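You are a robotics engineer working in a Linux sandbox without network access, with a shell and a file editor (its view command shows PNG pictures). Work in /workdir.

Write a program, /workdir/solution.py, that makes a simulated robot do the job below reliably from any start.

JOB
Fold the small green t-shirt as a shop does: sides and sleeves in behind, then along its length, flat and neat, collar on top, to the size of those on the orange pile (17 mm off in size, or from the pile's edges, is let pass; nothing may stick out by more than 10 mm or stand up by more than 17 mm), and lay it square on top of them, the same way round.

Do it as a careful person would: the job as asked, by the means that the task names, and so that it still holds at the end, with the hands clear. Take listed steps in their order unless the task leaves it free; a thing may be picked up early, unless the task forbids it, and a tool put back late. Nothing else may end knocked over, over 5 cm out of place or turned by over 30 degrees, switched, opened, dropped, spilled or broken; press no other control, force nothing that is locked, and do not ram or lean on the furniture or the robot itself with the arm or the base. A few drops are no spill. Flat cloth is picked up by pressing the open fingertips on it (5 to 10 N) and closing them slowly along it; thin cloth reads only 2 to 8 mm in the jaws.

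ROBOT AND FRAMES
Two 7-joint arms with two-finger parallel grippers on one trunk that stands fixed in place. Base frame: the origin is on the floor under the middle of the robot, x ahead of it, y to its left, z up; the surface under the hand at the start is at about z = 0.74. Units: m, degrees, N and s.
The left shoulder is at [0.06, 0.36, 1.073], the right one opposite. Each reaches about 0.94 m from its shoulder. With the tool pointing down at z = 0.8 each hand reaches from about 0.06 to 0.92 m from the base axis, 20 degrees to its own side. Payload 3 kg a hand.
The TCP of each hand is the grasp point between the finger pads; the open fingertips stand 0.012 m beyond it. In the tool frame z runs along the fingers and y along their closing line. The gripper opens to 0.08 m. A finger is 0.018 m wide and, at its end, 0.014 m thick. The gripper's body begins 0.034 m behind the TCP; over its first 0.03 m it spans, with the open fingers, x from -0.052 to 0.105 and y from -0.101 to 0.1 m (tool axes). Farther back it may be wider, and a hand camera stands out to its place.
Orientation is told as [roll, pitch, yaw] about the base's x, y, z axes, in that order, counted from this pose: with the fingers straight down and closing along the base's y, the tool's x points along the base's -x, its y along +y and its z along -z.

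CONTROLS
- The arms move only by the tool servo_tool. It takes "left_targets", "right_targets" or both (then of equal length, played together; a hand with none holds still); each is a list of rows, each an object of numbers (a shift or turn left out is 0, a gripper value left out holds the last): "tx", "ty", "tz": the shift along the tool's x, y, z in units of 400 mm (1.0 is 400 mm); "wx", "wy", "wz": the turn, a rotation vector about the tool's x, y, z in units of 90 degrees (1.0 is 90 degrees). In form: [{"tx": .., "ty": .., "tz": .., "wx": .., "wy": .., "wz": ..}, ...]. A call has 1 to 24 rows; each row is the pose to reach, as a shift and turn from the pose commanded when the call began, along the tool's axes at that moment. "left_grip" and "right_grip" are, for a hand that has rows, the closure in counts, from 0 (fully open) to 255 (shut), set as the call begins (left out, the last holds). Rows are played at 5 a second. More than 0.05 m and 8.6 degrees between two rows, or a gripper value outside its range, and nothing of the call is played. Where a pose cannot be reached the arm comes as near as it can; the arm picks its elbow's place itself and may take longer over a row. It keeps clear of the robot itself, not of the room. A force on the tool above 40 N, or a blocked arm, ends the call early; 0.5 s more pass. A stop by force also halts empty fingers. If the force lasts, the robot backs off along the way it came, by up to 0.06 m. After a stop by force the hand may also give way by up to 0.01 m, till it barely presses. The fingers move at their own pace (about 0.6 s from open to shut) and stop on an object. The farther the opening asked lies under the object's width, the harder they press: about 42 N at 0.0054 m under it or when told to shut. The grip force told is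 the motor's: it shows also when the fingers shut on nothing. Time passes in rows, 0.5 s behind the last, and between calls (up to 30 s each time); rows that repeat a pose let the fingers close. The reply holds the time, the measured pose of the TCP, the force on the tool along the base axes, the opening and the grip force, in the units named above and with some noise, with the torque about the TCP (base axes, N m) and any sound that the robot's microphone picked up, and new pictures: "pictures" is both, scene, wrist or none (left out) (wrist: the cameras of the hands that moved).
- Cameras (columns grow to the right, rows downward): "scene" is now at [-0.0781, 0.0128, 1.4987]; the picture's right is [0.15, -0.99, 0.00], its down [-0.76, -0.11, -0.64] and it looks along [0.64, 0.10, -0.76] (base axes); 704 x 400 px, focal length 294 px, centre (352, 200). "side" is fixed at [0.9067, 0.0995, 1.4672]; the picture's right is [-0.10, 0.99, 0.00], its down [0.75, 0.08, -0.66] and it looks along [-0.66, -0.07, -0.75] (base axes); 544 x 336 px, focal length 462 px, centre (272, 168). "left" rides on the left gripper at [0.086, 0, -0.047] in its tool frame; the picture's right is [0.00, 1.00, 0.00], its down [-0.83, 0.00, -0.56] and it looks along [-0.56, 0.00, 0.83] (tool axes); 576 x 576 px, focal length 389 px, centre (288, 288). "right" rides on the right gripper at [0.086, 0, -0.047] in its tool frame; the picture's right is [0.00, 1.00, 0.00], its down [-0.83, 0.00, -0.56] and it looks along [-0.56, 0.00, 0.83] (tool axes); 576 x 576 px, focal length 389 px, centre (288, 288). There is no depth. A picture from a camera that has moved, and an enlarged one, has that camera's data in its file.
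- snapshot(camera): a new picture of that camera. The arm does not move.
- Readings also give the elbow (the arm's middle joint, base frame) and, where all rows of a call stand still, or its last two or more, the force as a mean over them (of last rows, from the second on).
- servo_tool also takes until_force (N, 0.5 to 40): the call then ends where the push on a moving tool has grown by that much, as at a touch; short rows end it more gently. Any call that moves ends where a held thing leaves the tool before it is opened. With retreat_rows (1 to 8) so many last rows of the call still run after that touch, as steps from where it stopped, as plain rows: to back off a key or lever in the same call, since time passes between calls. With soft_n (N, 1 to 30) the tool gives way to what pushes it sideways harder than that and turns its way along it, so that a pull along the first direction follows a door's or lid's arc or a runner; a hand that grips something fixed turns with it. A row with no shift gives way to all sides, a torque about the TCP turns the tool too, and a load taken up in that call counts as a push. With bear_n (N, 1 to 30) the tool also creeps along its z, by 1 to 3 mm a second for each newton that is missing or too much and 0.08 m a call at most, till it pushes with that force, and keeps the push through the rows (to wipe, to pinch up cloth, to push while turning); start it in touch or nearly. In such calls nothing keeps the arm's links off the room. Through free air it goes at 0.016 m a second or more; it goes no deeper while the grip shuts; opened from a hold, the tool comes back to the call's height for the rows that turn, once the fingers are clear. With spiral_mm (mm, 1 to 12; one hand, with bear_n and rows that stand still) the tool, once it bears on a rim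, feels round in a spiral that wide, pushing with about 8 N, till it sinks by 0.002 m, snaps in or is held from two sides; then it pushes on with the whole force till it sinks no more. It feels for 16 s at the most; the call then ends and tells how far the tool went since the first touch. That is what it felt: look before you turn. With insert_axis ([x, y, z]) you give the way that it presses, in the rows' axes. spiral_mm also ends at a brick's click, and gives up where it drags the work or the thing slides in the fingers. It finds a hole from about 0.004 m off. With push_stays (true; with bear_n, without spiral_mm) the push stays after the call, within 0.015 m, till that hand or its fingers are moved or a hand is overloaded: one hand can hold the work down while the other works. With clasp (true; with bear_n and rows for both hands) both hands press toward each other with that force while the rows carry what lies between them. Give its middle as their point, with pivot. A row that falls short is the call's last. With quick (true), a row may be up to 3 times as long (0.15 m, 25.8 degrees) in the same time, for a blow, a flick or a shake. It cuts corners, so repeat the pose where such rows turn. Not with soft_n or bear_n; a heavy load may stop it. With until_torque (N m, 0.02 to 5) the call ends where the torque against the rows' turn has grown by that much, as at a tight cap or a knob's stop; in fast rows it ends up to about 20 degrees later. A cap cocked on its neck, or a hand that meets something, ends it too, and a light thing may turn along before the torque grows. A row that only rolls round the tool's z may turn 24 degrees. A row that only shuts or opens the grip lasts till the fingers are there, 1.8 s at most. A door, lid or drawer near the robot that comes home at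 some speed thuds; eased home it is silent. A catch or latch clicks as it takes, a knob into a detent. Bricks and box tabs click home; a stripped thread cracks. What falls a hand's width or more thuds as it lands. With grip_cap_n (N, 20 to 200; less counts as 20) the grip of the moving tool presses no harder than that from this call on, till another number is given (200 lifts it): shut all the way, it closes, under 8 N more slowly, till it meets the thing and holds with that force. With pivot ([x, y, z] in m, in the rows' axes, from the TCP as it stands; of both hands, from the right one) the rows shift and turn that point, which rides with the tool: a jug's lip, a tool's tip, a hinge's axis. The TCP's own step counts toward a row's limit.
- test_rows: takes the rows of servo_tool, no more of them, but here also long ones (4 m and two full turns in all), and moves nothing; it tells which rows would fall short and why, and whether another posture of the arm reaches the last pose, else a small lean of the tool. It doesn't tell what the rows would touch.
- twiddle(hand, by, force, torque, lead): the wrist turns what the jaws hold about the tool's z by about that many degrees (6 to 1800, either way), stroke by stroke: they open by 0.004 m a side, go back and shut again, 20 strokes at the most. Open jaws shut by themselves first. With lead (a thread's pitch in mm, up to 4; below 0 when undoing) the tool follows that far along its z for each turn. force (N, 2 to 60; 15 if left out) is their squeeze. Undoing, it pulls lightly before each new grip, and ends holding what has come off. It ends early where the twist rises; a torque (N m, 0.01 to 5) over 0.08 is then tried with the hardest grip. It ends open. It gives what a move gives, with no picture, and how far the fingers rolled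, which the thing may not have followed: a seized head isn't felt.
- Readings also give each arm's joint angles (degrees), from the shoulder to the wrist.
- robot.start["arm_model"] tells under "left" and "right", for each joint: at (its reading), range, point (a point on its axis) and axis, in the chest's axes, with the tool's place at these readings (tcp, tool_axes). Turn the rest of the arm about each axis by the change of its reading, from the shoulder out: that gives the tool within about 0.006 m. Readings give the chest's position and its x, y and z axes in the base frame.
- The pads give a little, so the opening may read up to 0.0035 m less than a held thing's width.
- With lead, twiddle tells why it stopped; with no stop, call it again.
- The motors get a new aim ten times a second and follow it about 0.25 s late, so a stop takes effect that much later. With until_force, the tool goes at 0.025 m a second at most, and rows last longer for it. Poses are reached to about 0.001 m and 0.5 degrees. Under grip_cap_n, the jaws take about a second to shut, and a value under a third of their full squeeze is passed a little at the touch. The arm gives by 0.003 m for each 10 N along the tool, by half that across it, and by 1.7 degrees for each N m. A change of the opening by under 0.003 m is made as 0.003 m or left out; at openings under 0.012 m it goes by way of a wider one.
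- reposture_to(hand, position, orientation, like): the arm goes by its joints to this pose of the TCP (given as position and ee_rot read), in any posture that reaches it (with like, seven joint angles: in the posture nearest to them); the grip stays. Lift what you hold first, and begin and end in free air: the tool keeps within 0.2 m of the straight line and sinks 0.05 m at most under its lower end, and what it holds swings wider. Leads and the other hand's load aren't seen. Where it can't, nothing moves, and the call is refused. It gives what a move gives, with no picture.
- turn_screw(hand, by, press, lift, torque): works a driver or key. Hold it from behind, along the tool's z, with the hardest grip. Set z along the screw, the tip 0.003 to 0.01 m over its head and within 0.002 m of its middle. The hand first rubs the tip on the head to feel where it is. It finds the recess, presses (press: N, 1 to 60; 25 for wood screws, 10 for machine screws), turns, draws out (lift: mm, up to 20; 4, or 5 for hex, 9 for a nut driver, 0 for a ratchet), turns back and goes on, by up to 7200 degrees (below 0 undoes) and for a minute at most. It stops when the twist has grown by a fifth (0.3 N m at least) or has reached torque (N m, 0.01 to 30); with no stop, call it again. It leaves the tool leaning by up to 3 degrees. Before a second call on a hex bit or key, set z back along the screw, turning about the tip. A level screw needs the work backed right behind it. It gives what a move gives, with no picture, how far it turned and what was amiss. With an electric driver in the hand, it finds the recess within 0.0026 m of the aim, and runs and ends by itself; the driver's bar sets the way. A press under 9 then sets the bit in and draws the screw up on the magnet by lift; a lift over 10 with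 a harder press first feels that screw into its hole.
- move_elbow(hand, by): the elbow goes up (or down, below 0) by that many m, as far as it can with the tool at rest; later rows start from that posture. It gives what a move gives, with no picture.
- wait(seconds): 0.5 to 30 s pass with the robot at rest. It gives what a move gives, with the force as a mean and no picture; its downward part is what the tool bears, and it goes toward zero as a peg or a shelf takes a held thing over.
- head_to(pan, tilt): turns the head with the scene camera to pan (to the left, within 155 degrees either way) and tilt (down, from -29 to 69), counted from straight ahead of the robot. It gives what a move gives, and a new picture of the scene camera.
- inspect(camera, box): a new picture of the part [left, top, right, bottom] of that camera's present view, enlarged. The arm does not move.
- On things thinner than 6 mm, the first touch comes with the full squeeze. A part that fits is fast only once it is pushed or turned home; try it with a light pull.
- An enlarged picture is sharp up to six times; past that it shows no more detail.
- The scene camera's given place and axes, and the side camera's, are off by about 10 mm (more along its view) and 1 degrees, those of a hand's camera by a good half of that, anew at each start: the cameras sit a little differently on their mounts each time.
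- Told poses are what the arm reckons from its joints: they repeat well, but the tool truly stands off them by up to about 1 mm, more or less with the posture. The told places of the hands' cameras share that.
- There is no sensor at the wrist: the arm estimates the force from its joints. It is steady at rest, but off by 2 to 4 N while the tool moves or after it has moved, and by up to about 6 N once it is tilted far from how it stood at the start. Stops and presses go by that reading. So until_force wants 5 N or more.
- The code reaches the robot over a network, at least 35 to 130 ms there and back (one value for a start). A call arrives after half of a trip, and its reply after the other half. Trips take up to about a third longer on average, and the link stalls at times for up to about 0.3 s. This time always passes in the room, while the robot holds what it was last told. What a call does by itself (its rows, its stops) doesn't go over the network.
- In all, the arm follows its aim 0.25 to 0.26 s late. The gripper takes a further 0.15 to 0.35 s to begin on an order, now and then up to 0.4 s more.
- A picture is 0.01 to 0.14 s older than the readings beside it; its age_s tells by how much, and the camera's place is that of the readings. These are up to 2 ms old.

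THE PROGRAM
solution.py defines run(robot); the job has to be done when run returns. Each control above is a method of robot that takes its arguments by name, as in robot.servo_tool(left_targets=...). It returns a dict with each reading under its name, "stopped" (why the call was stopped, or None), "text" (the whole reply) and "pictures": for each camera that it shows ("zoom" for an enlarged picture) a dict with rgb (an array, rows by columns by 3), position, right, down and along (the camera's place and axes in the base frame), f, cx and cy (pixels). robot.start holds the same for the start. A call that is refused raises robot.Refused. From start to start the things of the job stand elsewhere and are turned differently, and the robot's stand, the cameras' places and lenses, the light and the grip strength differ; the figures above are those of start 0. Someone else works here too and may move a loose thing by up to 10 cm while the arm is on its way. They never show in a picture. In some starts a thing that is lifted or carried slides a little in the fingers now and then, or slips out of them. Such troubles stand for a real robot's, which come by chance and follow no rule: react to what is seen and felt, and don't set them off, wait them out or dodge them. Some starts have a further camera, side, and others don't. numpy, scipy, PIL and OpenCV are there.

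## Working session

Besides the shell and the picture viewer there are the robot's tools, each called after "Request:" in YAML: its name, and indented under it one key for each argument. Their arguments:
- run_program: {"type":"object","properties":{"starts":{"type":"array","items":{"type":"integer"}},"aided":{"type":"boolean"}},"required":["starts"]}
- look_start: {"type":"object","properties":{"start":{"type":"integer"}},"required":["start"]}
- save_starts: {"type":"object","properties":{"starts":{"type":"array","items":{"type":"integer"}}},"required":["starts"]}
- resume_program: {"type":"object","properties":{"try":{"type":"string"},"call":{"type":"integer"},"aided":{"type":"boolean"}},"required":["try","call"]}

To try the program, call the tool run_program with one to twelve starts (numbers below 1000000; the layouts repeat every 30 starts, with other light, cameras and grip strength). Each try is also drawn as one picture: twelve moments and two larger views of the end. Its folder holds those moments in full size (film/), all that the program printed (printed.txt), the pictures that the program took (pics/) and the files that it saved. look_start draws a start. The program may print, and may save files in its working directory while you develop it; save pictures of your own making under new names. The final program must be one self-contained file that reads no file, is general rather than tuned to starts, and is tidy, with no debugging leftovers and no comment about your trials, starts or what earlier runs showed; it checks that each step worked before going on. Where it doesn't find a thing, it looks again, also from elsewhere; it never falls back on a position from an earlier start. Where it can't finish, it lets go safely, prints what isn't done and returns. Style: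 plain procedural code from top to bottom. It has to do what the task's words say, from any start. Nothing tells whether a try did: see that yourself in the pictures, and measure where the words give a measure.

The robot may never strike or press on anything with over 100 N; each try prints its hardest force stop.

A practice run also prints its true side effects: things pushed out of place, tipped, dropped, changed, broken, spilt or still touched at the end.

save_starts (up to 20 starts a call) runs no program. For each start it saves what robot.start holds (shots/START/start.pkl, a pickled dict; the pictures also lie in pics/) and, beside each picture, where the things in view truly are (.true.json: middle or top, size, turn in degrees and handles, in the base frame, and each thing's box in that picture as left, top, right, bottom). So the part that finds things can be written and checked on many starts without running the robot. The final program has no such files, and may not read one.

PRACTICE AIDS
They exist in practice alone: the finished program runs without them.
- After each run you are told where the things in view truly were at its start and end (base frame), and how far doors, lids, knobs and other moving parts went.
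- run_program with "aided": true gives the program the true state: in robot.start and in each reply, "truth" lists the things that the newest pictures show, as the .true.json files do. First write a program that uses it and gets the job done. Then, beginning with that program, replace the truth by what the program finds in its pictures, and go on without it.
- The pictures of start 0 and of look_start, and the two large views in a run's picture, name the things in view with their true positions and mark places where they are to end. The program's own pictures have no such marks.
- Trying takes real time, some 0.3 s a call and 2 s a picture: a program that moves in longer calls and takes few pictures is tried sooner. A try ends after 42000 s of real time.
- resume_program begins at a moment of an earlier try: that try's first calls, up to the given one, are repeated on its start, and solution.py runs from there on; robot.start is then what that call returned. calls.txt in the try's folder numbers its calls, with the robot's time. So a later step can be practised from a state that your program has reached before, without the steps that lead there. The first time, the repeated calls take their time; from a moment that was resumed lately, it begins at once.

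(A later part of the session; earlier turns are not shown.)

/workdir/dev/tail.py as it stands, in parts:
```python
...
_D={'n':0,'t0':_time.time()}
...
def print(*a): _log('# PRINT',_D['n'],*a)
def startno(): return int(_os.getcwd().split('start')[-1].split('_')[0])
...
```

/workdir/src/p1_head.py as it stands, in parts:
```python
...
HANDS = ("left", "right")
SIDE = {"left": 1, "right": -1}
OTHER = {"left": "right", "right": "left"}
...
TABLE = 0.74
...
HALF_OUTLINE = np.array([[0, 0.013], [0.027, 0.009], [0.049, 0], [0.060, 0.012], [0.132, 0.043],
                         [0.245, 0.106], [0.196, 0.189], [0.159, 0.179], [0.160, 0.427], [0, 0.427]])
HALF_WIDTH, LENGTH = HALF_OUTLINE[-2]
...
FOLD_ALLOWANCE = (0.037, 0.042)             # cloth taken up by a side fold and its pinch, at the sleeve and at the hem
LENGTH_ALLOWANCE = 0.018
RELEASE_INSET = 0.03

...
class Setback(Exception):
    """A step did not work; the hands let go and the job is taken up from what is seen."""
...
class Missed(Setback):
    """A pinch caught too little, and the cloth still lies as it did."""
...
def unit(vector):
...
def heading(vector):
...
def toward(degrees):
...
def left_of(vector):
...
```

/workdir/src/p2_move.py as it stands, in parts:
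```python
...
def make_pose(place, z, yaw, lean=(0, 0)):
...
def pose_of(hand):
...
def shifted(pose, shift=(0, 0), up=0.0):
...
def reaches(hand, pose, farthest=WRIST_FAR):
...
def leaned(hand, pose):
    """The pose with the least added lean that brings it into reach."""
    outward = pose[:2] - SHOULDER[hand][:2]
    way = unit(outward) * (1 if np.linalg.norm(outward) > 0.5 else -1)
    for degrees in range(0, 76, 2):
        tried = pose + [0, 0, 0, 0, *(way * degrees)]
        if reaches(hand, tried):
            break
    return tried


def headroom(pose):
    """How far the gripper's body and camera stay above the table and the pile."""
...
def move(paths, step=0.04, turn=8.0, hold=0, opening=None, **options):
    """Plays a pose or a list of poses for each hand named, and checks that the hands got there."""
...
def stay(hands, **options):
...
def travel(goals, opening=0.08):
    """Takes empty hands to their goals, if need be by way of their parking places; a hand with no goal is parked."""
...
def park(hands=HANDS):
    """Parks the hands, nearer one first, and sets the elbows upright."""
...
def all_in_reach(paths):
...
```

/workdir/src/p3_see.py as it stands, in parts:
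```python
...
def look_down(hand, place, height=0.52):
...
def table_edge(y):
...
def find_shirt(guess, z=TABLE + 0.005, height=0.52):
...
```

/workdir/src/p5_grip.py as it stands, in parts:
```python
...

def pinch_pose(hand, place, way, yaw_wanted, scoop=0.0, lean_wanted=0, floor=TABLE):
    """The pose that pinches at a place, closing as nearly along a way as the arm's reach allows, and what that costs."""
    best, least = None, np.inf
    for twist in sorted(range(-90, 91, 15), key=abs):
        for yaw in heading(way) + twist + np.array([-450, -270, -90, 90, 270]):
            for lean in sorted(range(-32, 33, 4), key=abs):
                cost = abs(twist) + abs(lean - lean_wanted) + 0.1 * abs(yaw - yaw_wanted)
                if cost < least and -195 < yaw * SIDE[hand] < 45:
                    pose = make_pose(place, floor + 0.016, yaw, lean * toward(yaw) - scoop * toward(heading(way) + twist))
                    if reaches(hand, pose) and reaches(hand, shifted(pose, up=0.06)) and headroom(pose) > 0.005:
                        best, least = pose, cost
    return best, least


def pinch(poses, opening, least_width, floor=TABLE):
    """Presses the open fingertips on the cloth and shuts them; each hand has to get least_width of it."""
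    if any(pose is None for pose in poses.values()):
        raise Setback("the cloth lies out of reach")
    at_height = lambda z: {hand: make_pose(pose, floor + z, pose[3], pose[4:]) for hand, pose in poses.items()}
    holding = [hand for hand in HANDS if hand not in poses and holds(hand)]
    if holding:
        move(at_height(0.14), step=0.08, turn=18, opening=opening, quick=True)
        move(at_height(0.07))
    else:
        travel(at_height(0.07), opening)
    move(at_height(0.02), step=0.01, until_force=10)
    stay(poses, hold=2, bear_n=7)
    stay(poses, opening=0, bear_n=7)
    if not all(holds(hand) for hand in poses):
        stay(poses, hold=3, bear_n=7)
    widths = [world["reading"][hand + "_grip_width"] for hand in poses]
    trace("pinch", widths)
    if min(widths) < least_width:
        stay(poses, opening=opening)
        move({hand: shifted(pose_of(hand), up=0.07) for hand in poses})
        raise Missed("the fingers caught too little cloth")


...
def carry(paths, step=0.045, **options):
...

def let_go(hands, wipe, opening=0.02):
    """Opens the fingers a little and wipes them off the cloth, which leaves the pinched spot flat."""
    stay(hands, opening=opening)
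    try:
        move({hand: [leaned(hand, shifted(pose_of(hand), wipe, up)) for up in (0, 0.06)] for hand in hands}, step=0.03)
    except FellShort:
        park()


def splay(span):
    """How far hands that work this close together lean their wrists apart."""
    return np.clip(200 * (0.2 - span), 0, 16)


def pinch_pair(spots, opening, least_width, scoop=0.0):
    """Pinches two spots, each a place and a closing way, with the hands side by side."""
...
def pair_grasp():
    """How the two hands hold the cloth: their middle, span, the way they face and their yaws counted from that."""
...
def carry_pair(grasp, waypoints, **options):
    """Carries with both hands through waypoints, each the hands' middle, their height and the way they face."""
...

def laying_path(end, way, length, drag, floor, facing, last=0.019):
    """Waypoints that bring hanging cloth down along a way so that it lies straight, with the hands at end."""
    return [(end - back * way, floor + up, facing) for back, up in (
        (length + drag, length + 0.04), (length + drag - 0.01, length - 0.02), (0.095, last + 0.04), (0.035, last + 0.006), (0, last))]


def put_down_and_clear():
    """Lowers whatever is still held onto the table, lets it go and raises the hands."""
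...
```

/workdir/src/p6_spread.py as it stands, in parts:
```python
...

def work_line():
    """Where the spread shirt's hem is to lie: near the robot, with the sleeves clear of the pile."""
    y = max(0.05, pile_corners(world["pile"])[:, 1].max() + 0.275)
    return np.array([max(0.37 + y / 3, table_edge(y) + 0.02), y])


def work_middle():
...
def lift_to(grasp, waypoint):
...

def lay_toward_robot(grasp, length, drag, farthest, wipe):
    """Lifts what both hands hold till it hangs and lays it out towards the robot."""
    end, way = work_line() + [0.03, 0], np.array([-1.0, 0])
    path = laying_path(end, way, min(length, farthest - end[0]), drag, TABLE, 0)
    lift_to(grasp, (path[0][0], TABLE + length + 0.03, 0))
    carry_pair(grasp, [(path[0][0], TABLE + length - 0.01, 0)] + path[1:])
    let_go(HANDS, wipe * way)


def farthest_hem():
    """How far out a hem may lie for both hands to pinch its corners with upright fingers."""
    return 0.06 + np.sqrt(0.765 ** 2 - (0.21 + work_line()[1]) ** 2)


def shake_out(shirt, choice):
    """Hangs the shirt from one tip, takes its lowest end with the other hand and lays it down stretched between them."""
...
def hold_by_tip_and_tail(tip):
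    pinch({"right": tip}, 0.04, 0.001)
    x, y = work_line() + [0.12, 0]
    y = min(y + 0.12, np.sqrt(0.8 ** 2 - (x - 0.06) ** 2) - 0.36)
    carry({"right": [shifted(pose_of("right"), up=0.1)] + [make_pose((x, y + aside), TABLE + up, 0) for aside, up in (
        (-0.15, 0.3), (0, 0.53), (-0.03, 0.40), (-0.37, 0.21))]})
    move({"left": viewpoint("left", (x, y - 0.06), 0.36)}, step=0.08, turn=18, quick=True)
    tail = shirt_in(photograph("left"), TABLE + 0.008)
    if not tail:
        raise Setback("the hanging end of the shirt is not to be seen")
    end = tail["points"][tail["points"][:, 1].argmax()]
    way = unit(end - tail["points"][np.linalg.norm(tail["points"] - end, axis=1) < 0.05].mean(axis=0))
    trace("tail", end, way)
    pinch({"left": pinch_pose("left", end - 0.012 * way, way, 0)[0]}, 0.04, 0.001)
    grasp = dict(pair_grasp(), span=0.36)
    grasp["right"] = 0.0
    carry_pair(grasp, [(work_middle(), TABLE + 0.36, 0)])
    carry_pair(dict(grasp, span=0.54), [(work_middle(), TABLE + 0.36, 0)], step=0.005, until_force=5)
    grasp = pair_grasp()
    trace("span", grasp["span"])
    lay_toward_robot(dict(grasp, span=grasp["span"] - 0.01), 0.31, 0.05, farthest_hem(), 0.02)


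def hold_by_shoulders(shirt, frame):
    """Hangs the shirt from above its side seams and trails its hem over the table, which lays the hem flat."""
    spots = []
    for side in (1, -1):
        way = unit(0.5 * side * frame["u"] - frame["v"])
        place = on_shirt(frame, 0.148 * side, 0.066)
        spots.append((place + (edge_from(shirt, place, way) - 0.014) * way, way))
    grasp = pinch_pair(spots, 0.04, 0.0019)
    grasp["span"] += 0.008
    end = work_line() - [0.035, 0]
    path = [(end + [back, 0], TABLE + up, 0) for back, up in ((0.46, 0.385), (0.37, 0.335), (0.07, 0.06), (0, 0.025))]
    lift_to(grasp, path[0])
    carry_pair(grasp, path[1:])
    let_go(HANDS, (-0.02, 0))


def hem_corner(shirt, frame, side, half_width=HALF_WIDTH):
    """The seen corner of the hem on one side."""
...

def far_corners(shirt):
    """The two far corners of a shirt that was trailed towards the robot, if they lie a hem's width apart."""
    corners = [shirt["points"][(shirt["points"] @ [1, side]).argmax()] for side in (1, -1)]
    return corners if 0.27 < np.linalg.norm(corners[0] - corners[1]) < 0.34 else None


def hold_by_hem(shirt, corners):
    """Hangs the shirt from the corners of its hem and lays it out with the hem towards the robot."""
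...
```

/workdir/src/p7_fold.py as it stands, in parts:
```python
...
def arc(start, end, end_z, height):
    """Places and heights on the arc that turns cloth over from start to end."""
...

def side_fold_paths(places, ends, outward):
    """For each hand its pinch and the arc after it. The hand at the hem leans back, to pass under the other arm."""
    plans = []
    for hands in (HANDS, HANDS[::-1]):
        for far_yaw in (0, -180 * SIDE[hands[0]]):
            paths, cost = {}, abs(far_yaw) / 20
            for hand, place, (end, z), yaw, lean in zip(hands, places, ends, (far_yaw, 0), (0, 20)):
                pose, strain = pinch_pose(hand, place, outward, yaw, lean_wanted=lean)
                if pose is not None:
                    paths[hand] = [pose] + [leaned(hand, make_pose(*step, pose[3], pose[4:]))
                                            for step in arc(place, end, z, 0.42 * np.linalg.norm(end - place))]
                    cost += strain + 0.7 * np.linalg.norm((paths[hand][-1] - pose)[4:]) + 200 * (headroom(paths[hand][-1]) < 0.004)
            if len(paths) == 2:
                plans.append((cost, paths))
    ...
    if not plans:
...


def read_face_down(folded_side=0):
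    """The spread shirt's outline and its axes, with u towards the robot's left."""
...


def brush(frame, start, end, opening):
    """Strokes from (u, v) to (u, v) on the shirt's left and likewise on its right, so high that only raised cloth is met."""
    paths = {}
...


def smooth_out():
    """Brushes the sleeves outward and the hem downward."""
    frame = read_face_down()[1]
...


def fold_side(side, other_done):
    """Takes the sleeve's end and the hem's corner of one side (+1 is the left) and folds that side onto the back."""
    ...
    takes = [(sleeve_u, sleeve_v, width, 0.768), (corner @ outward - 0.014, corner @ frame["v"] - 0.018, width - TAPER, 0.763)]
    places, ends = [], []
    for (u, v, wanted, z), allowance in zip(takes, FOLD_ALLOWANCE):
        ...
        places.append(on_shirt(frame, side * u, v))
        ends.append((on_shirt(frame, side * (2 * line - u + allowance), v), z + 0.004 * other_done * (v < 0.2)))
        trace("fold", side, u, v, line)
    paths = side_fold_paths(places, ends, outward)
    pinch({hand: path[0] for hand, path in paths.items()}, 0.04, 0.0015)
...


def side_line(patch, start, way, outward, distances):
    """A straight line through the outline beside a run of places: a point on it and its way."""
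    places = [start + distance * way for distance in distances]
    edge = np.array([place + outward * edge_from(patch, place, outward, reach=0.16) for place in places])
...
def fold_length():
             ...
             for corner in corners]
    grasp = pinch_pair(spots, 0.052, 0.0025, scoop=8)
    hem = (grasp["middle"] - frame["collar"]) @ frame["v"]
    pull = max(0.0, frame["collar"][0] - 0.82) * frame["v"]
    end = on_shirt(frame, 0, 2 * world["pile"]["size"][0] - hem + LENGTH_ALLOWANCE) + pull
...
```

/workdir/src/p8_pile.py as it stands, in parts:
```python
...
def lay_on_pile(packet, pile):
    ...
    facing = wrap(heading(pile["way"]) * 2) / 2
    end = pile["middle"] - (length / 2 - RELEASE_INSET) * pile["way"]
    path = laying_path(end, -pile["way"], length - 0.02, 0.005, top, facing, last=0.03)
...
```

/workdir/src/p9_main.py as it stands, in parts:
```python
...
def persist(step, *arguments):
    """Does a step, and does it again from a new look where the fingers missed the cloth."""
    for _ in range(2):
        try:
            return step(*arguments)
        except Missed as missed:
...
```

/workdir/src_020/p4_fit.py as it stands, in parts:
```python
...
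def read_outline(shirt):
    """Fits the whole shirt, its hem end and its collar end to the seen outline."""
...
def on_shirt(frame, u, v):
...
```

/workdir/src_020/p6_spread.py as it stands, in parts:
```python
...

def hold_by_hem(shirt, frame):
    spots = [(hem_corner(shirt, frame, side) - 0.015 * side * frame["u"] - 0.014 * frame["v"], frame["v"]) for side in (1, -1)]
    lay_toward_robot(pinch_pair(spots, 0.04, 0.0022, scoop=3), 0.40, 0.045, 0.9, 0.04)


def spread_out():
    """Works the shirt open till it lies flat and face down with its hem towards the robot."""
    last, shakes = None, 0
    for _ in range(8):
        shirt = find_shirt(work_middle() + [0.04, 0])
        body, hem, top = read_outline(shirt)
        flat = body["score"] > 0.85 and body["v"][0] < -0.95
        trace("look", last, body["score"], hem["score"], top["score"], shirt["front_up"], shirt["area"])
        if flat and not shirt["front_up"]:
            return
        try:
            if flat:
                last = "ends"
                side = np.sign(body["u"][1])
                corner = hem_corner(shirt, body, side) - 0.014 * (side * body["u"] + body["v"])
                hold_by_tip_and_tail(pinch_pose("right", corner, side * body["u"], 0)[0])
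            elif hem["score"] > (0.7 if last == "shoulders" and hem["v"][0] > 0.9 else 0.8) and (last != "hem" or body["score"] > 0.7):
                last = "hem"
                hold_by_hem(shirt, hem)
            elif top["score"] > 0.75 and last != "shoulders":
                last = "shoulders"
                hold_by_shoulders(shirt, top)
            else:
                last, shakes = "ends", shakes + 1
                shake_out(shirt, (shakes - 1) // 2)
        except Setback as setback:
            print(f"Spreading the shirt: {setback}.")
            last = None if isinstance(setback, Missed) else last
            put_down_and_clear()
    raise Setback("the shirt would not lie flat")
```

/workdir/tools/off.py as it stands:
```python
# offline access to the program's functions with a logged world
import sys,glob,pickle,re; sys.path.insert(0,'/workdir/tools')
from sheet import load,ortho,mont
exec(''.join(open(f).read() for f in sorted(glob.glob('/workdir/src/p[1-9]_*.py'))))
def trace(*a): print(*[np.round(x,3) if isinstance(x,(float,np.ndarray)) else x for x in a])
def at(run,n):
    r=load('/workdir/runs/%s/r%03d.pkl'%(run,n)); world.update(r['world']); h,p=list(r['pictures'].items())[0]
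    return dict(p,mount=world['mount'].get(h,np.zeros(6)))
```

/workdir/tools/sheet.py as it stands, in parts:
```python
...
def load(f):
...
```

```bash
cd /workdir && python - <<'EOF'
exec(open('tools/off.py').read())
ims=[]
for n in (106,120,130,134):
    p=at('023_start113',n); ims.append(cv2.resize(p['rgb'][...,::-1],(420,420)))
cv2.imwrite('/tmp/l.png',np.hstack(ims))
EOF
cat > /tmp/o2.py <<'EOF'
exec(open('tools/off.py').read())
data=pickle.load(open('/tmp/looks.pkl','rb'))
HALF_OUTLINE[-2,0]=0.152; HALF_WIDTH=0.152
out=[]
for run,n,rest,s,c in data:
    if run<'020': continue
    b0,h0,t0=map(float,rest[1:4])
    b,h,t=read_outline(s)
    cs=[on_shirt(h,k*0.152,LENGTH) for k in(1,-1)]; err=min(max(np.linalg.norm(cs[0]-c[i]),np.linalg.norm(cs[1]-c[1-i])) for i in(0,1))
    if h['score']>0.7: out.append((h['score'],'%s:%d%s b%d>%d h%d>%d e%d'%(run[9:],n,rest[0][0],b0*100,b['score']*100,h0*100,h['score']*100,err*1000)))
print(' | '.join(o for _,o in sorted(out)))
EOF
python /tmp/o2.py
```

```text
104:218e b41>41 h69>70 e361 | 104:172e b33>34 h69>70 e372 | 86:77e b42>44 h67>70 e169 | 116:210e b42>43 h65>71 e87 | 116:114s b50>47 h76>71 e339 | 104:195e b37>37 h71>72 e364 | 104:276e b42>46 h68>73 e14 | 116:341e b31>34 h61>74 e26 | 116:139e b43>40 h76>74 e311 | 101:73s b48>53 h73>76 e28 | 106:212h b38>38 h79>77 e307 | 106:63e b33>39 h65>79 e50 | 116:318e b47>48 h73>79 e29 | 116:373e b37>42 h66>81 e28 | 106:196e b38>39 h80>81 e297 | 62:85h b79>89 h68>86 e16 | 113:96h b77>79 h85>86 e33 | 79:75s b48>57 h67>86 e25 | 116:86e b45>46 h83>87 e146 | 76:77s b77>80 h70>88 e18 | 76:87h b75>84 h76>88 e21 | 104:138s b53>62 h83>88 e31 | 93:77s b49>55 h69>89 e17 | 104:299e b52>58 h77>89 e16 | 104:336s b58>60 h89>90 e14 | 104:149h b53>61 h82>90 e30 | 113:61e b45>48 h72>90 e60 | 106:98s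 b58>55 h97>90 e10 | 91:75s b53>60 h71>91 e11 | 101:101s b61>66 h81>91 e15 | 64:61e b70>68 h99>91 e9 | 83:71h b95>93 h98>91 e7 | 66:135h b90>92 h87>91 e16 | 90:75s b54>66 h71>91 e26 | 79:139N b94>92 h99>91 e8 | 101:163h b81>82 h96>92 e9 | 101:112h b61>66 h81>92 e17 | 104:358h b87>87 h93>92 e14 | 90:124s b48>60 h74>92 e12 | 64:71h b93>92 h99>93 e11 | 94:75s b50>60 h72>93 e19 | 101:187N b88>88 h99>93 e7 | 101:153s b67>67 h99>93 e8 | 90:134h b75>90 h73>93 e16 | 62:75s b53>63 h74>93 e11 | 79:116s b67>68 h96>93 e11 | 113:106h b85>89 h84>94 e17 | 101:173h b89>90 h99>94 e8 | 113:86e b69>69 h93>94 e21 | 91:85h b79>92 h71>94 e9 | 60:109h b89>89 h98>95 e16 | 104:348h b70>73 h88>95 e11 | 83:61e b71>69 h98>96 e6 | 66:88h b62>66 h83>96 e17 | 60:71s b66>75 h78>96 e16 | 79:126h b81>83 h99>96 e6 | 104:92h b56>58 h97>96 e8 | 66:77s b61>66 h82>96 e18 | 90:85h b70>82 h72>96 e25 | 116:295N b97>97 h98>96 e15 | 104:77s b67>65 h92>96 e11 | 116:96h b59>61 h98>97 e145 | 93:87h b78>90 h71>97 e13 | 66:125s b63>69 h88>97 e5 | 60:99s b71>70 h98>97 e10 | 113:231s b59>68 h85>97 e16 | 60:81h b76>92 h73>97 e17 | 61:83h b87>97 h77>98 e13 | 106:108h b92>95 h96>98 e14 | 116:449h b82>89 h83>98 e19 | 104:253N b87>93 h88>98 e9 | 62:99s b78>78 h97>98 e6 | 106:251s b89>96 h92>98 e9 | 90:162h b81>95 h81>98 e12 | 86:91s b52>63 h83>99 e10 | 106:261h b89>92 h91>99 e4 | 62:123h b91>92 h95>99 e8 | 104:234s b64>70 h86>99 e5 | 90:148s b65>71 h84>99 e13 | 90:172h b91>96 h97>99 e6 | 86:114N b94>99 h89>99 e16 | 76:115h b83>95 h82>99 e10 | 91:109h b86>89 h95>99 e10 | 94:101s b67>71 h96>99 e9 | 93:111h b78>89 h75>99 e11 | 94:85h b77>91 h78>99 e13 | 93:127s b69>71 h96>99 e8 | 113:254N b92>95 h95>99 e14 | 116:276s b64>67 h95>99 e17 | 76:125h b89>93 h96>99 e6 | 71:69s b58>63 h85>99 e7 | 116:459h b88>92 h95>99 e13 | 86:101h b84>93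 h85>99 e11 | 76:101s b66>70 h91>99 e10 | 113:241h b82>89 h89>99 e14 | 61:73s b57>66 h92>99 e9 | 93:101s b64>71 h86>99 e10 | 93:141h b87>94 h82>99 e11 | 116:439s b64>69 h92>99 e10 | 71:79h b86>89 h94>99 e5 | 62:113h b80>85 h90>99 e16 | 94:115h b89>96 h92>99 e10 | 91:99s b65>71 h86>99 e3
```

View /tmp/l.png

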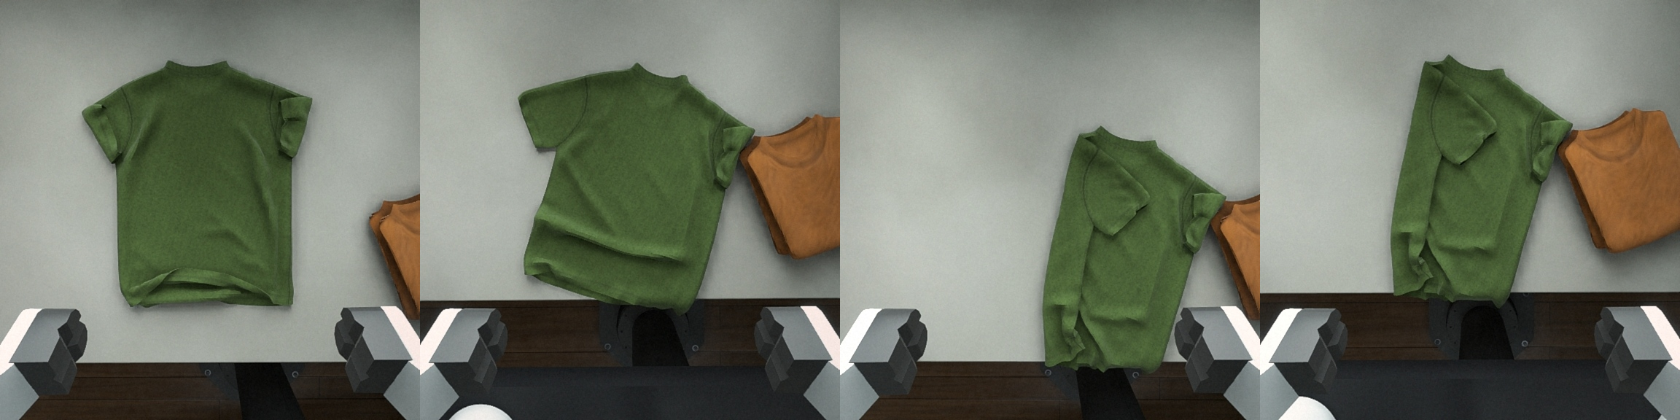

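```bash
cd /workdir && python - <<'EOF'
def sub(f,a,b,n=1):
    s=open(f).read(); assert s.count(a)>=1,(f,a); open(f,'w').write(s.replace(a,b) if n==0 else s.replace(a,b,n))
def between(f,a,b,new):
    s=open(f).read(); i=s.index(a); j=s.index(b,i) if b else len(s); open(f,'w').write(s[:i]+new+s[j:])
h='src/p1_head.py'
sub(h,'[0.159, 0.179], [0.160, 0.427]','[0.158, 0.179], [0.153, 0.427]')
sub(h,'LENGTH_ALLOWANCE = 0.018','LENGTH_ALLOWANCE = 0.042')
sub(h,'RELEASE_INSET = 0.03','RELEASE_INSET = 0.037')
m='src/p2_move.py'
sub(m,'''    way = unit(outward) * (1 if np.linalg.norm(outward) > 0.5 else -1)
''','''    way = unit(outward) if np.linalg.norm(outward) > 0.5 else np.array([-1.0, 0.0])
''')
g='src/p5_grip.py'
between(g,'def pinch_pose','def pinch(','''def pinch_pose(hand, place, way, yaw_wanted, scoop=0.0, lean_wanted=0, floor=TABLE, sweep=(0, 0)):
    """The pose that pinches at a place, closing as nearly along a way as the arm's reach allows, and what that costs."""
    best, least = None, np.inf
    for twist in sorted(range(-90, 91, 15), key=abs):
        for yaw in heading(way) + twist + np.array([-450, -270, -90, 90, 270]):
            for lean in sorted(range(-32, 33, 4), key=abs):
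                cost = abs(twist) + abs(lean - lean_wanted) + 0.1 * abs(yaw - yaw_wanted)
                if cost < least and -195 < yaw * SIDE[hand] < 45:
                    pose = make_pose(place, floor + 0.016, yaw, lean * toward(yaw) - scoop * toward(heading(way) + twist))
                    if all(reaches(hand, low) and reaches(hand, shifted(low, up=0.06)) and headroom(low) > 0.005
                           for low in (pose, shifted(pose, sweep))):
                        best, least = pose, cost
    return best, least


''')
between(g,'def let_go','def splay','''def let_go(hands, wipe, opening=0.02):
    """Opens the fingers a little and wipes them off the cloth, as far as there is room, which leaves the pinched spot flat."""
    stay(hands, opening=opening)
    for part in (1.0, 0.5, 0.0):
        paths = {hand: [leaned(hand, shifted(pose_of(hand), part * np.array(wipe), up)) for up in (0, 0.06)] for hand in hands}
        if all(headroom(path[0]) > 0.004 for path in paths.values()):
            break
    try:
        move(paths, step=0.03)
    except FellShort:
        park()


''')
sub(g,'def laying_path','''def pull_taut(grasp, waypoint, most):
    """Moves the hands apart till the cloth between them pulls, and gives the grasp as it then is."""
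    carry_pair(dict(grasp, span=grasp["span"] + most), [waypoint], step=0.005, until_force=5)
    taut = pair_grasp()
    trace("span", grasp["span"], taut["span"])
    return dict(grasp, middle=taut["middle"], facing=taut["facing"], span=grasp["span"] + 0.9 * (taut["span"] - grasp["span"]) - 0.003)


def laying_path''')
s='src/p6_spread.py'
between(s,'def lay_toward_robot','def farthest_hem','''def lay_toward_robot(grasp, length, drag, farthest, wipe, stretch=0.0):
    """Lifts what both hands hold till it hangs and lays it out towards the robot."""
    end, way = work_line() + [0.03, 0], np.array([-1.0, 0])
    path = laying_path(end, way, min(length, farthest - end[0]), drag, TABLE, 0)
    if stretch:
        above = (work_middle(), TABLE + length + 0.03, 0)
        lift_to(grasp, above)
        grasp = pull_taut(grasp, above, stretch)
    lift_to(grasp, (path[0][0], TABLE + length + 0.03, 0))
    carry_pair(grasp, [(path[0][0], TABLE + length - 0.01, 0)] + path[1:])
    let_go(HANDS, wipe * way)


''')
sub(s,'''    carry_pair(dict(grasp, span=0.54), [(work_middle(), TABLE + 0.36, 0)], step=0.005, until_force=5)
    grasp = pair_grasp()
    trace("span", grasp["span"])
    lay_toward_robot(dict(grasp, span=grasp["span"] - 0.01), 0.31, 0.05, farthest_hem(), 0.02)
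''','''    lay_toward_robot(pull_taut(grasp, (work_middle(), TABLE + 0.36, 0), 0.18), 0.31, 0.05, farthest_hem() + 0.07, 0.02)
''')
sub(s,'''    end = work_line() - [0.035, 0]
    path = [(end + [back, 0], TABLE + up, 0) for back, up in ((0.46, 0.385), (0.37, 0.335), (0.07, 0.06), (0, 0.025))]
    lift_to(grasp, path[0])
    carry_pair(grasp, path[1:])
    let_go(HANDS, (-0.02, 0))
''','''    y = work_line()[1]
    end = np.array([nearest_hem(y) - 0.035, y])
    path = [(end + [back, 0], TABLE + up, 0) for back, up in ((0.46, 0.385), (0.37, 0.335), (0.07, 0.06), (0, 0.025))]
    back = table_edge(y) + 0.06 - end[0]
    if back > 0:
        path += [(end + [back / 2, 0], TABLE + 0.03 + back / 3, 0), (end + [back, 0], TABLE + 0.035, 0)]
    lift_to(grasp, path[0])
    carry_pair(grasp, path[1:])
    let_go(HANDS, (-0.015, 0))
''')
sub(s,'''def work_line():''','''def nearest_hem(y):
    return 0.37 + y / 3


def work_line():''')
sub(s,'max(0.37 + y / 3, table','max(nearest_hem(y), table')
between(s,'def far_corners',None,'''def hold_by_hem(shirt, frame):
    """Hangs the shirt from the corners of its hem and lays it out with the hem towards the robot."""
    spots = [(hem_corner(shirt, frame, side) - 0.015 * side * frame["u"] - 0.014 * frame["v"], frame["v"]) for side in (1, -1)]
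    lay_toward_robot(pinch_pair(spots, 0.04, 0.0017, scoop=3), 0.40, 0.045, 0.9, 0.04, stretch=0.03)


def side_paths(places, trails, outward):
    """For each hand its pinch on a side of the shirt and its way after it. The hand at the hem leans back, to pass under the other arm."""
    plans = []
    for hands in (HANDS, HANDS[::-1]):
        for far_yaw in (0, -180 * SIDE[hands[0]]):
            paths, cost = {}, abs(far_yaw) / 20
            for hand, place, trail, yaw, lean in zip(hands, places, trails, (far_yaw, 0), (0, 20)):
                pose, strain = pinch_pose(hand, place, outward, yaw, lean_wanted=lean)
                if pose is not None:
                    paths[hand] = [pose] + [leaned(hand, make_pose(*step, pose[3], pose[4:])) for step in trail]
                    cost += strain + 0.7 * np.linalg.norm((paths[hand][-1] - pose)[4:]) + 200 * (headroom(paths[hand][-1]) < 0.004)
            if len(paths) == 2:
                plans.append((cost, paths))
    plans = [paths for _, paths in sorted(plans, key=lambda plan: plan[0])]
    if not plans:
        raise Setback("a side of the shirt lies out of reach")
    approach = lambda hand, pose: [leaned(hand, shifted(pose, (0, 0.12 * SIDE[hand]), 0.13)), shifted(pose, up=0.06)]
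    return next((paths for paths in plans if all_in_reach({hand: approach(hand, path[0]) + path for hand, path in paths.items()})), plans[0])


def carry_side(places, trails, outward):
    """Pinches a side of the shirt at two places, takes them along their trails and lets go."""
    paths = side_paths(places, trails, outward)
    pinch({hand: path[0] for hand, path in paths.items()}, 0.04, 0.0015)
    carry({hand: path[1:] for hand, path in paths.items()}, step=0.035)
    let_go(HANDS, -0.035 * outward)


def turn_over(shirt, frame):
    """Lifts the flat shirt by its right side and lays it down towards the left, as one turns a page."""
    left = frame["u"]
    places = [on_shirt(frame, -0.14, max(0.11, frame["collar"][0] - 0.73)), hem_corner(shirt, frame, -1) + 0.016 * (left - frame["v"])]
    trails = [[(place, TABLE + 0.1), (place, TABLE + 0.42)]
              + [step[:2] for step in laying_path(place + 0.31 * left, left, 0.31, 0.02, TABLE, 0)] for place in places]
    carry_side(places, trails, -left)


def sleeve_reach(shirt, frame, side):
    return side * ((shirt["points"] - frame["collar"]) @ frame["u"])[np.argmax(side * shirt["points"] @ frame["u"])]


def brush_sleeve(frame, side):
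    """Holds the shirt down with one hand and strokes a sleeve outward with the other, so high that only raised cloth is met."""
    hand = "left" if side > 0 else "right"
    other, first = OTHER[hand], on_shirt(frame, 0.115 * side, 0.11)
    sweep = 0.145 * side * frame["u"] + 0.05 * frame["v"]
    poses = {hand: pinch_pose(hand, first, left_of(sweep), -90 * side, sweep=sweep)[0],
             other: pinch_pose(other, on_shirt(frame, -0.09 * side, 0.17), frame["v"], 90 * side)[0]}
    if any(pose is None for pose in poses.values()):
        raise Missed("a sleeve lies out of reach")
    travel({name: shifted(pose, up=0.06) for name, pose in poses.items()}, 0.03)
    move({other: shifted(poses[other], up=0.004)}, step=0.01, until_force=10)
    stay([other], hold=2, bear_n=7, push_stays=True)
    start = shifted(poses[hand], up=0.003 + 0.0001 * np.linalg.norm(poses[hand][4:]))
    move({hand: [start, shifted(start, sweep)]}, step=0.015)
    move({name: shifted(pose_of(name), up=0.06) for name in HANDS}, step=0.03)


def spread_out():
    """Works the shirt open till it lies flat and face down with its hem towards the robot."""
    last, shakes, brushed = None, 0, []
    for _ in range(16):
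        shirt = find_shirt(work_middle() + [0.04, 0])
        body, hem, top = read_outline(shirt)
        body["u"] = body["u"] * np.sign(body["u"][1])
        straight = body["v"][0] < -0.95 and np.linalg.norm(on_shirt(body, 0, LENGTH) - work_line()) < 0.06
        flat = straight and body["score"] > (0.75 if shirt["front_up"] else 0.88)
        short = [side for side in (1, -1) if sleeve_reach(shirt, body, side) < 0.222 and side not in brushed]
        trace("look", last, body["score"], hem["score"], top["score"], shirt["front_up"], shirt["area"], [sleeve_reach(shirt, body, side) for side in (1, -1)])
        try:
            if flat and shirt["front_up"]:
                last = "side"
                turn_over(shirt, body)
            elif flat and short:
                last, brushed = "brush", brushed + short[:1]
                brush_sleeve(body, short[0])
            elif flat:
                return
            elif hem["score"] > (0.72 if last == "shoulders" and hem["v"][0] > 0.9 else 0.8) and (last != "hem" or body["score"] > 0.7):
                last, brushed = "hem", []
                hold_by_hem(shirt, hem)
            elif top["score"] > 0.75 and last != "shoulders":
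                last = "shoulders"
                hold_by_shoulders(shirt, top)
            else:
                last, shakes = "ends", shakes + 1
                shake_out(shirt, (shakes - 1) // 2)
        except Setback as setback:
            print(f"Spreading the shirt: {setback}.")
            last = None if isinstance(setback, Missed) else last
            put_down_and_clear()
    raise Setback("the shirt would not lie flat")


''')
sub(s,'''    return side * ((shirt["points"] - frame["collar"]) @ frame["u"])[np.argmax(side * shirt["points"] @ frame["u"])]''','''    return np.max(side * (shirt["points"] - frame["collar"]) @ frame["u"])''')
f='src/p7_fold.py'
between(f,'def side_fold_paths','def read_face_down','')
between(f,'def brush(','def fold_side','')
sub(f,'''    places, ends = [], []''','''    places, trails = [], []''')
sub(f,'''        ends.append((on_shirt(frame, side * (2 * line - u + allowance), v), z + 0.004 * other_done * (v < 0.2)))
''','''        end = on_shirt(frame, side * (2 * line - u + allowance), v)
        trails.append(arc(places[-1], end, z + 0.004 * other_done * (v < 0.2), 0.42 * np.linalg.norm(end - places[-1])))
''')
between(f,'    paths = side_fold_paths','\n\ndef side_line','    carry_side(places, trails, outward)\n')
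sub(f,'0.052, 0.0025, scoop=8','0.052, 0.002, scoop=8')
sub(f,'''    pull = max(0.0, frame["collar"][0] - 0.82) * frame["v"]''','''    farthest = 0.06 + np.sqrt(0.85 ** 2 - (0.29 + frame["collar"][1]) ** 2)
    pull = max(0.012, frame["collar"][0] - farthest) * frame["v"]''')
sub('src/p8_pile.py','(length / 2 - RELEASE_INSET)','(packet["size"][0] / 2 - RELEASE_INSET)')
sub('src/p9_main.py','    smooth_out()\n','')
sub('src/p9_main.py','range(2):\n        try:\n            if attempt','range(1):\n        try:\n            if attempt')
EOF
cat > dev/x5.py <<'EOF'
_rp,_so=read_packet,spread_out
def read_packet(guess,way,floor=TABLE):
    r=_rp(guess,way,floor)
    if floor>TABLE or not _D.get('first'):
        _D['first']=1; h='left' if r['middle'][1]>0 else 'right'
        for d in (0.05,-0.05): stereo_view(h,r['middle']+[0,d],floor)
    return r
def stereo_view(h,place,floor): look_down(h,place,floor-TABLE+0.3)
def spread_out():
    _so()
    if startno() in (120,126,131):
        shirt,frame=read_face_down(); trace('forced turn'); turn_over(shirt,frame); _so()
EOF
./build.sh dev/x5.py
```

```text
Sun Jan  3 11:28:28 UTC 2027
```

Request:
run_program:
  starts: [120,121,123,124,126,127,131,134,136,139,143,146]
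  aided: true

```text
start 120: the program ran to its end; ended at 470 s after 236 calls; force stops 0; side effects: none; picture: runs/024_start120/film.png
truly, at the start (base frame, m): small green t-shirt middle [0.542, 0.08, 0.766], its own corners (two of the hem, then the upper outer ends) [[0.559, 0.072, 0.741], [0.529, 0.132, 0.741], [0.51, 0.169, 0.745], [0.603, 0.002, 0.741]], the middle of its top edge [0.549, 0.194, 0.741], 24% lying open; folded orange t-shirt middle [0.535, -0.307, 0.771], turned -101.0 degrees; folded orange t-shirt middle [0.545, -0.309, 0.75], turned -103.0 degrees
truly, at the end (base frame, m): small green t-shirt middle [0.53, -0.3, 0.795], its own corners (two of the hem, then the upper outer ends) [[0.599, -0.267, 0.786], [0.574, -0.337, 0.786], [0.602, -0.252, 0.798], [0.568, -0.306, 0.786]], the middle of its top edge [0.658, -0.323, 0.771], 29% lying open; folded orange t-shirt middle [0.535, -0.307, 0.771], turned -101.0 degrees; folded orange t-shirt middle [0.545, -0.309, 0.75], turned -103.0 degrees

start 121: the program ran to its end; ended at 307 s after 167 calls; force stops 0; side effects: none; picture: runs/024_start121/film.png
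truly, at the start (base frame, m): small green t-shirt middle [0.579, -0.043, 0.766], its own corners (two of the hem, then the upper outer ends) [[0.595, -0.053, 0.741], [0.573, 0.01, 0.741], [0.558, 0.05, 0.745], [0.63, -0.127, 0.741]], the middle of its top edge [0.6, 0.07, 0.741], 24% lying open; folded orange t-shirt middle [0.634, -0.336, 0.771], turned -93.0 degrees; folded orange t-shirt middle [0.644, -0.336, 0.75], turned -96.0 degrees
truly, at the end (base frame, m): small green t-shirt middle [0.634, -0.335, 0.795], its own corners (two of the hem, then the upper outer ends) [[0.733, -0.323, 0.786], [0.715, -0.383, 0.786], [0.675, -0.291, 0.802], [0.669, -0.372, 0.791]], the middle of its top edge [0.752, -0.326, 0.783], 27% lying open; folded orange t-shirt middle [0.64, -0.341, 0.771], turned -92.0 degrees; folded orange t-shirt middle [0.651, -0.34, 0.75], turned -95.0 degrees

start 123: the program ran to its end; ended at 330 s after 180 calls; force stops 0; side effects: none; picture: runs/024_start123/film.png
truly, at the start (base frame, m): small green t-shirt middle [0.55, -0.066, 0.766], its own corners (two of the hem, then the upper outer ends) [[0.569, -0.068, 0.741], [0.522, -0.021, 0.741], [0.491, 0.009, 0.745], [0.633, -0.12, 0.741]], the middle of its top edge [0.521, 0.045, 0.741], 24% lying open; folded orange t-shirt middle [0.487, -0.377, 0.771], turned -113.0 degrees; folded orange t-shirt middle [0.496, -0.372, 0.75], turned -115.0 degrees
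truly, at the end (base frame, m): small green t-shirt middle [0.467, -0.391, 0.797], its own corners (two of the hem, then the upper outer ends) [[0.542, -0.401, 0.784], [0.522, -0.438, 0.787], [0.52, -0.383, 0.809], [0.475, -0.471, 0.796]], the middle of its top edge [0.581, -0.43, 0.783], 27% lying open; folded orange t-shirt middle [0.479, -0.391, 0.771], turned -112.0 degrees; folded orange t-shirt middle [0.489, -0.387, 0.75], turned -114.0 degrees

start 124: the program ran to its end; ended at 343 s after 181 calls; force stops 0; side effects: none; picture: runs/024_start124/film.png
truly, at the start (base frame, m): small green t-shirt middle [0.553, -0.028, 0.766], its own corners (two of the hem, then the upper outer ends) [[0.571, -0.034, 0.741], [0.536, 0.023, 0.741], [0.514, 0.059, 0.745], [0.621, -0.1, 0.741]], the middle of its top edge [0.551, 0.087, 0.741], 24% lying open; folded orange t-shirt middle [0.646, -0.262, 0.771], turned -72.0 degrees; folded orange t-shirt middle [0.655, -0.251, 0.75], turned -75.0 degrees
truly, at the end (base frame, m): small green t-shirt middle [0.633, -0.264, 0.796], its own corners (two of the hem, then the upper outer ends) [[0.67, -0.199, 0.794], [0.707, -0.271, 0.786], [0.663, -0.194, 0.806], [0.685, -0.316, 0.798]], the middle of its top edge [0.756, -0.225, 0.782], 29% lying open

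start 126: the program ran to its end; ended at 599 s after 287 calls; force stops 0; side effects: none; picture: runs/024_start126/film.png
truly, at the start (base frame, m): small green t-shirt middle [0.697, -0.148, 0.766], its own corners (two of the hem, then the upper outer ends) [[0.713, -0.158, 0.741], [0.691, -0.095, 0.741], [0.676, -0.055, 0.745], [0.748, -0.233, 0.741]], the middle of its top edge [0.718, -0.035, 0.741], 24% lying open; folded orange t-shirt middle [0.702, -0.458, 0.771], turned -100.0 degrees; folded orange t-shirt middle [0.712, -0.461, 0.75], turned -103.0 degrees
truly, at the end (base frame, m): small green t-shirt middle [0.702, -0.466, 0.795], its own corners (two of the hem, then the upper outer ends) [[0.808, -0.444, 0.79], [0.764, -0.543, 0.785], [0.74, -0.447, 0.807], [0.728, -0.441, 0.792]], the middle of its top edge [0.809, -0.487, 0.783], 26% lying open; folded orange t-shirt middle [0.704, -0.472, 0.771], turned -102.0 degrees; folded orange t-shirt middle [0.715, -0.473, 0.75], turned -104.0 degrees

start 127: the program ran to its end; ended at 328 s after 178 calls; force stops 0; side effects: none; picture: runs/024_start127/film.png
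truly, at the start (base frame, m): small green t-shirt middle [0.638, -0.091, 0.766], its own corners (two of the hem, then the upper outer ends) [[0.655, -0.1, 0.741], [0.626, -0.039, 0.741], [0.608, -0.001, 0.745], [0.697, -0.171, 0.741]], the middle of its top edge [0.648, 0.023, 0.741], 24% lying open; folded orange t-shirt middle [0.599, -0.429, 0.771], turned -77.0 degrees; folded orange t-shirt middle [0.609, -0.417, 0.75], turned -80.0 degrees
truly, at the end (base frame, m): small green t-shirt middle [0.587, -0.442, 0.797], its own corners (two of the hem, then the upper outer ends) [[0.665, -0.404, 0.79], [0.651, -0.462, 0.792], [0.605, -0.439, 0.807], [0.626, -0.492, 0.794]], the middle of its top edge [0.704, -0.413, 0.783], 27% lying open; folded orange t-shirt middle [0.595, -0.437, 0.771], turned -80.0 degrees; folded orange t-shirt middle [0.606, -0.426, 0.75], turned -82.0 degrees

start 131: the program ran to its end; ended at 527 s after 263 calls; force stops 0; side effects: none; picture: runs/024_start131/film.png
truly, at the start (base frame, m): small green t-shirt middle [0.633, 0.043, 0.766], its own corners (two of the hem, then the upper outer ends) [[0.65, 0.036, 0.741], [0.618, 0.094, 0.741], [0.597, 0.131, 0.745], [0.697, -0.032, 0.741]], the middle of its top edge [0.636, 0.158, 0.741], 24% lying open; folded orange t-shirt middle [0.622, -0.247, 0.771], turned -94.0 degrees; folded orange t-shirt middle [0.632, -0.248, 0.75], turned -96.0 degrees
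truly, at the end (base frame, m): small green t-shirt middle [0.627, -0.247, 0.795], its own corners (two of the hem, then the upper outer ends) [[0.722, -0.188, 0.786], [0.705, -0.315, 0.786], [0.678, -0.206, 0.8], [0.648, -0.256, 0.789]], the middle of its top edge [0.736, -0.271, 0.78], 28% lying open; folded orange t-shirt middle [0.622, -0.247, 0.771], turned -94.0 degrees

start 134: the program ran to its end; ended at 139 s after 84 calls; force stops 0; side effects: baking tee on the floor; picture: runs/024_start134/film.png
truly, at the start (base frame, m): small green t-shirt middle [0.703, 0.078, 0.766], its own corners (two of the hem, then the upper outer ends) [[0.717, 0.064, 0.741], [0.709, 0.131, 0.741], [0.703, 0.173, 0.745], [0.734, -0.016, 0.741]], the middle of its top edge [0.749, 0.183, 0.741], 24% lying open; folded orange t-shirt middle [0.8, -0.365, 0.771], turned -104.0 degrees; folded orange t-shirt middle [0.81, -0.365, 0.75], turned -107.0 degrees
truly, at the end (base frame, m): small green t-shirt middle [0.523, 0.05, 0.017], its own corners (two of the hem, then the upper outer ends) [[0.459, -0.08, 0.005], [0.499, 0.189, 0.012], [0.532, 0.254, 0.019], [0.539, -0.178, 0.01]], the middle of its top edge [0.552, 0.057, 0.003], 36% lying open

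start 136: the program ran to its end; ended at 409 s after 227 calls; force stops 0; side effects: none; picture: runs/024_start136/film.png
truly, at the start (base frame, m): small green t-shirt middle [0.501, -0.029, 0.766], its own corners (two of the hem, then the upper outer ends) [[0.52, -0.033, 0.741], [0.478, 0.019, 0.741], [0.451, 0.052, 0.745], [0.577, -0.092, 0.741]], the middle of its top edge [0.484, 0.085, 0.741], 24% lying open; folded orange t-shirt middle [0.49, -0.471, 0.771], turned -108.0 degrees; folded orange t-shirt middle [0.499, -0.469, 0.75], turned -111.0 degrees
truly, at the end (base frame, m): small green t-shirt middle [0.485, -0.47, 0.793], its own corners (two of the hem, then the upper outer ends) [[0.56, -0.47, 0.79], [0.54, -0.554, 0.79], [0.538, -0.428, 0.797], [0.501, -0.527, 0.79]], the middle of its top edge [0.602, -0.515, 0.775], 30% lying open; folded orange t-shirt middle [0.488, -0.47, 0.771], turned -108.0 degrees; folded orange t-shirt middle [0.499, -0.468, 0.75], turned -109.0 degrees

start 139: the program ran to its end; ended at 390 s after 204 calls; force stops 0; side effects: none; picture: runs/024_start139/film.png
truly, at the start (base frame, m): small green t-shirt middle [0.704, -0.02, 0.766], its own corners (two of the hem, then the upper outer ends) [[0.722, -0.025, 0.741], [0.682, 0.029, 0.741], [0.657, 0.063, 0.745], [0.777, -0.086, 0.741]], the middle of its top edge [0.691, 0.094, 0.741], 24% lying open; folded orange t-shirt middle [0.738, -0.345, 0.771], turned -105.0 degrees; folded orange t-shirt middle [0.748, -0.345, 0.75], turned -107.0 degrees
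truly, at the end (base frame, m): small green t-shirt middle [0.717, -0.351, 0.796], its own corners (two of the hem, then the upper outer ends) [[0.799, -0.333, 0.783], [0.79, -0.384, 0.785], [0.727, -0.359, 0.799], [0.757, -0.409, 0.799]], the middle of its top edge [0.829, -0.403, 0.783], 28% lying open

start 143: the program ran to its end; ended at 380 s after 200 calls; force stops 0; side effects: none; picture: runs/024_start143/film.png
truly, at the start (base frame, m): small green t-shirt middle [0.585, 0.115, 0.766], its own corners (two of the hem, then the upper outer ends) [[0.6, 0.103, 0.741], [0.587, 0.169, 0.741], [0.579, 0.21, 0.745], [0.623, 0.024, 0.741]], the middle of its top edge [0.624, 0.224, 0.741], 24% lying open; folded orange t-shirt middle [0.521, -0.227, 0.771], turned -68.0 degrees; folded orange t-shirt middle [0.529, -0.219, 0.75], turned -71.0 degrees
truly, at the end (base frame, m): small green t-shirt middle [0.505, -0.223, 0.797], its own corners (two of the hem, then the upper outer ends) [[0.536, -0.148, 0.783], [0.574, -0.261, 0.784], [0.529, -0.135, 0.81], [0.528, -0.201, 0.794]], the middle of its top edge [0.614, -0.15, 0.782], 29% lying open; folded orange t-shirt middle [0.521, -0.227, 0.771], turned -68.0 degrees; folded orange t-shirt middle [0.529, -0.219, 0.75], turned -71.0 degrees

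start 146: the program ran to its end; ended at 639 s after 315 calls; force stops 0; side effects: none; picture: runs/024_start146/film.png
truly, at the start (base frame, m): small green t-shirt middle [0.702, -0.003, 0.766], its own corners (two of the hem, then the upper outer ends) [[0.721, -0.007, 0.741], [0.679, 0.046, 0.741], [0.653, 0.078, 0.745], [0.778, -0.066, 0.741]], the middle of its top edge [0.686, 0.111, 0.741], 24% lying open; folded orange t-shirt middle [0.713, -0.23, 0.771], turned -110.0 degrees; folded orange t-shirt middle [0.723, -0.227, 0.75], turned -113.0 degrees
truly, at the end (base frame, m): small green t-shirt middle [0.705, -0.235, 0.798], its own corners (two of the hem, then the upper outer ends) [[0.791, -0.192, 0.787], [0.776, -0.288, 0.786], [0.724, -0.229, 0.803], [0.75, -0.194, 0.802]], the middle of its top edge [0.819, -0.257, 0.783], 26% lying open
```

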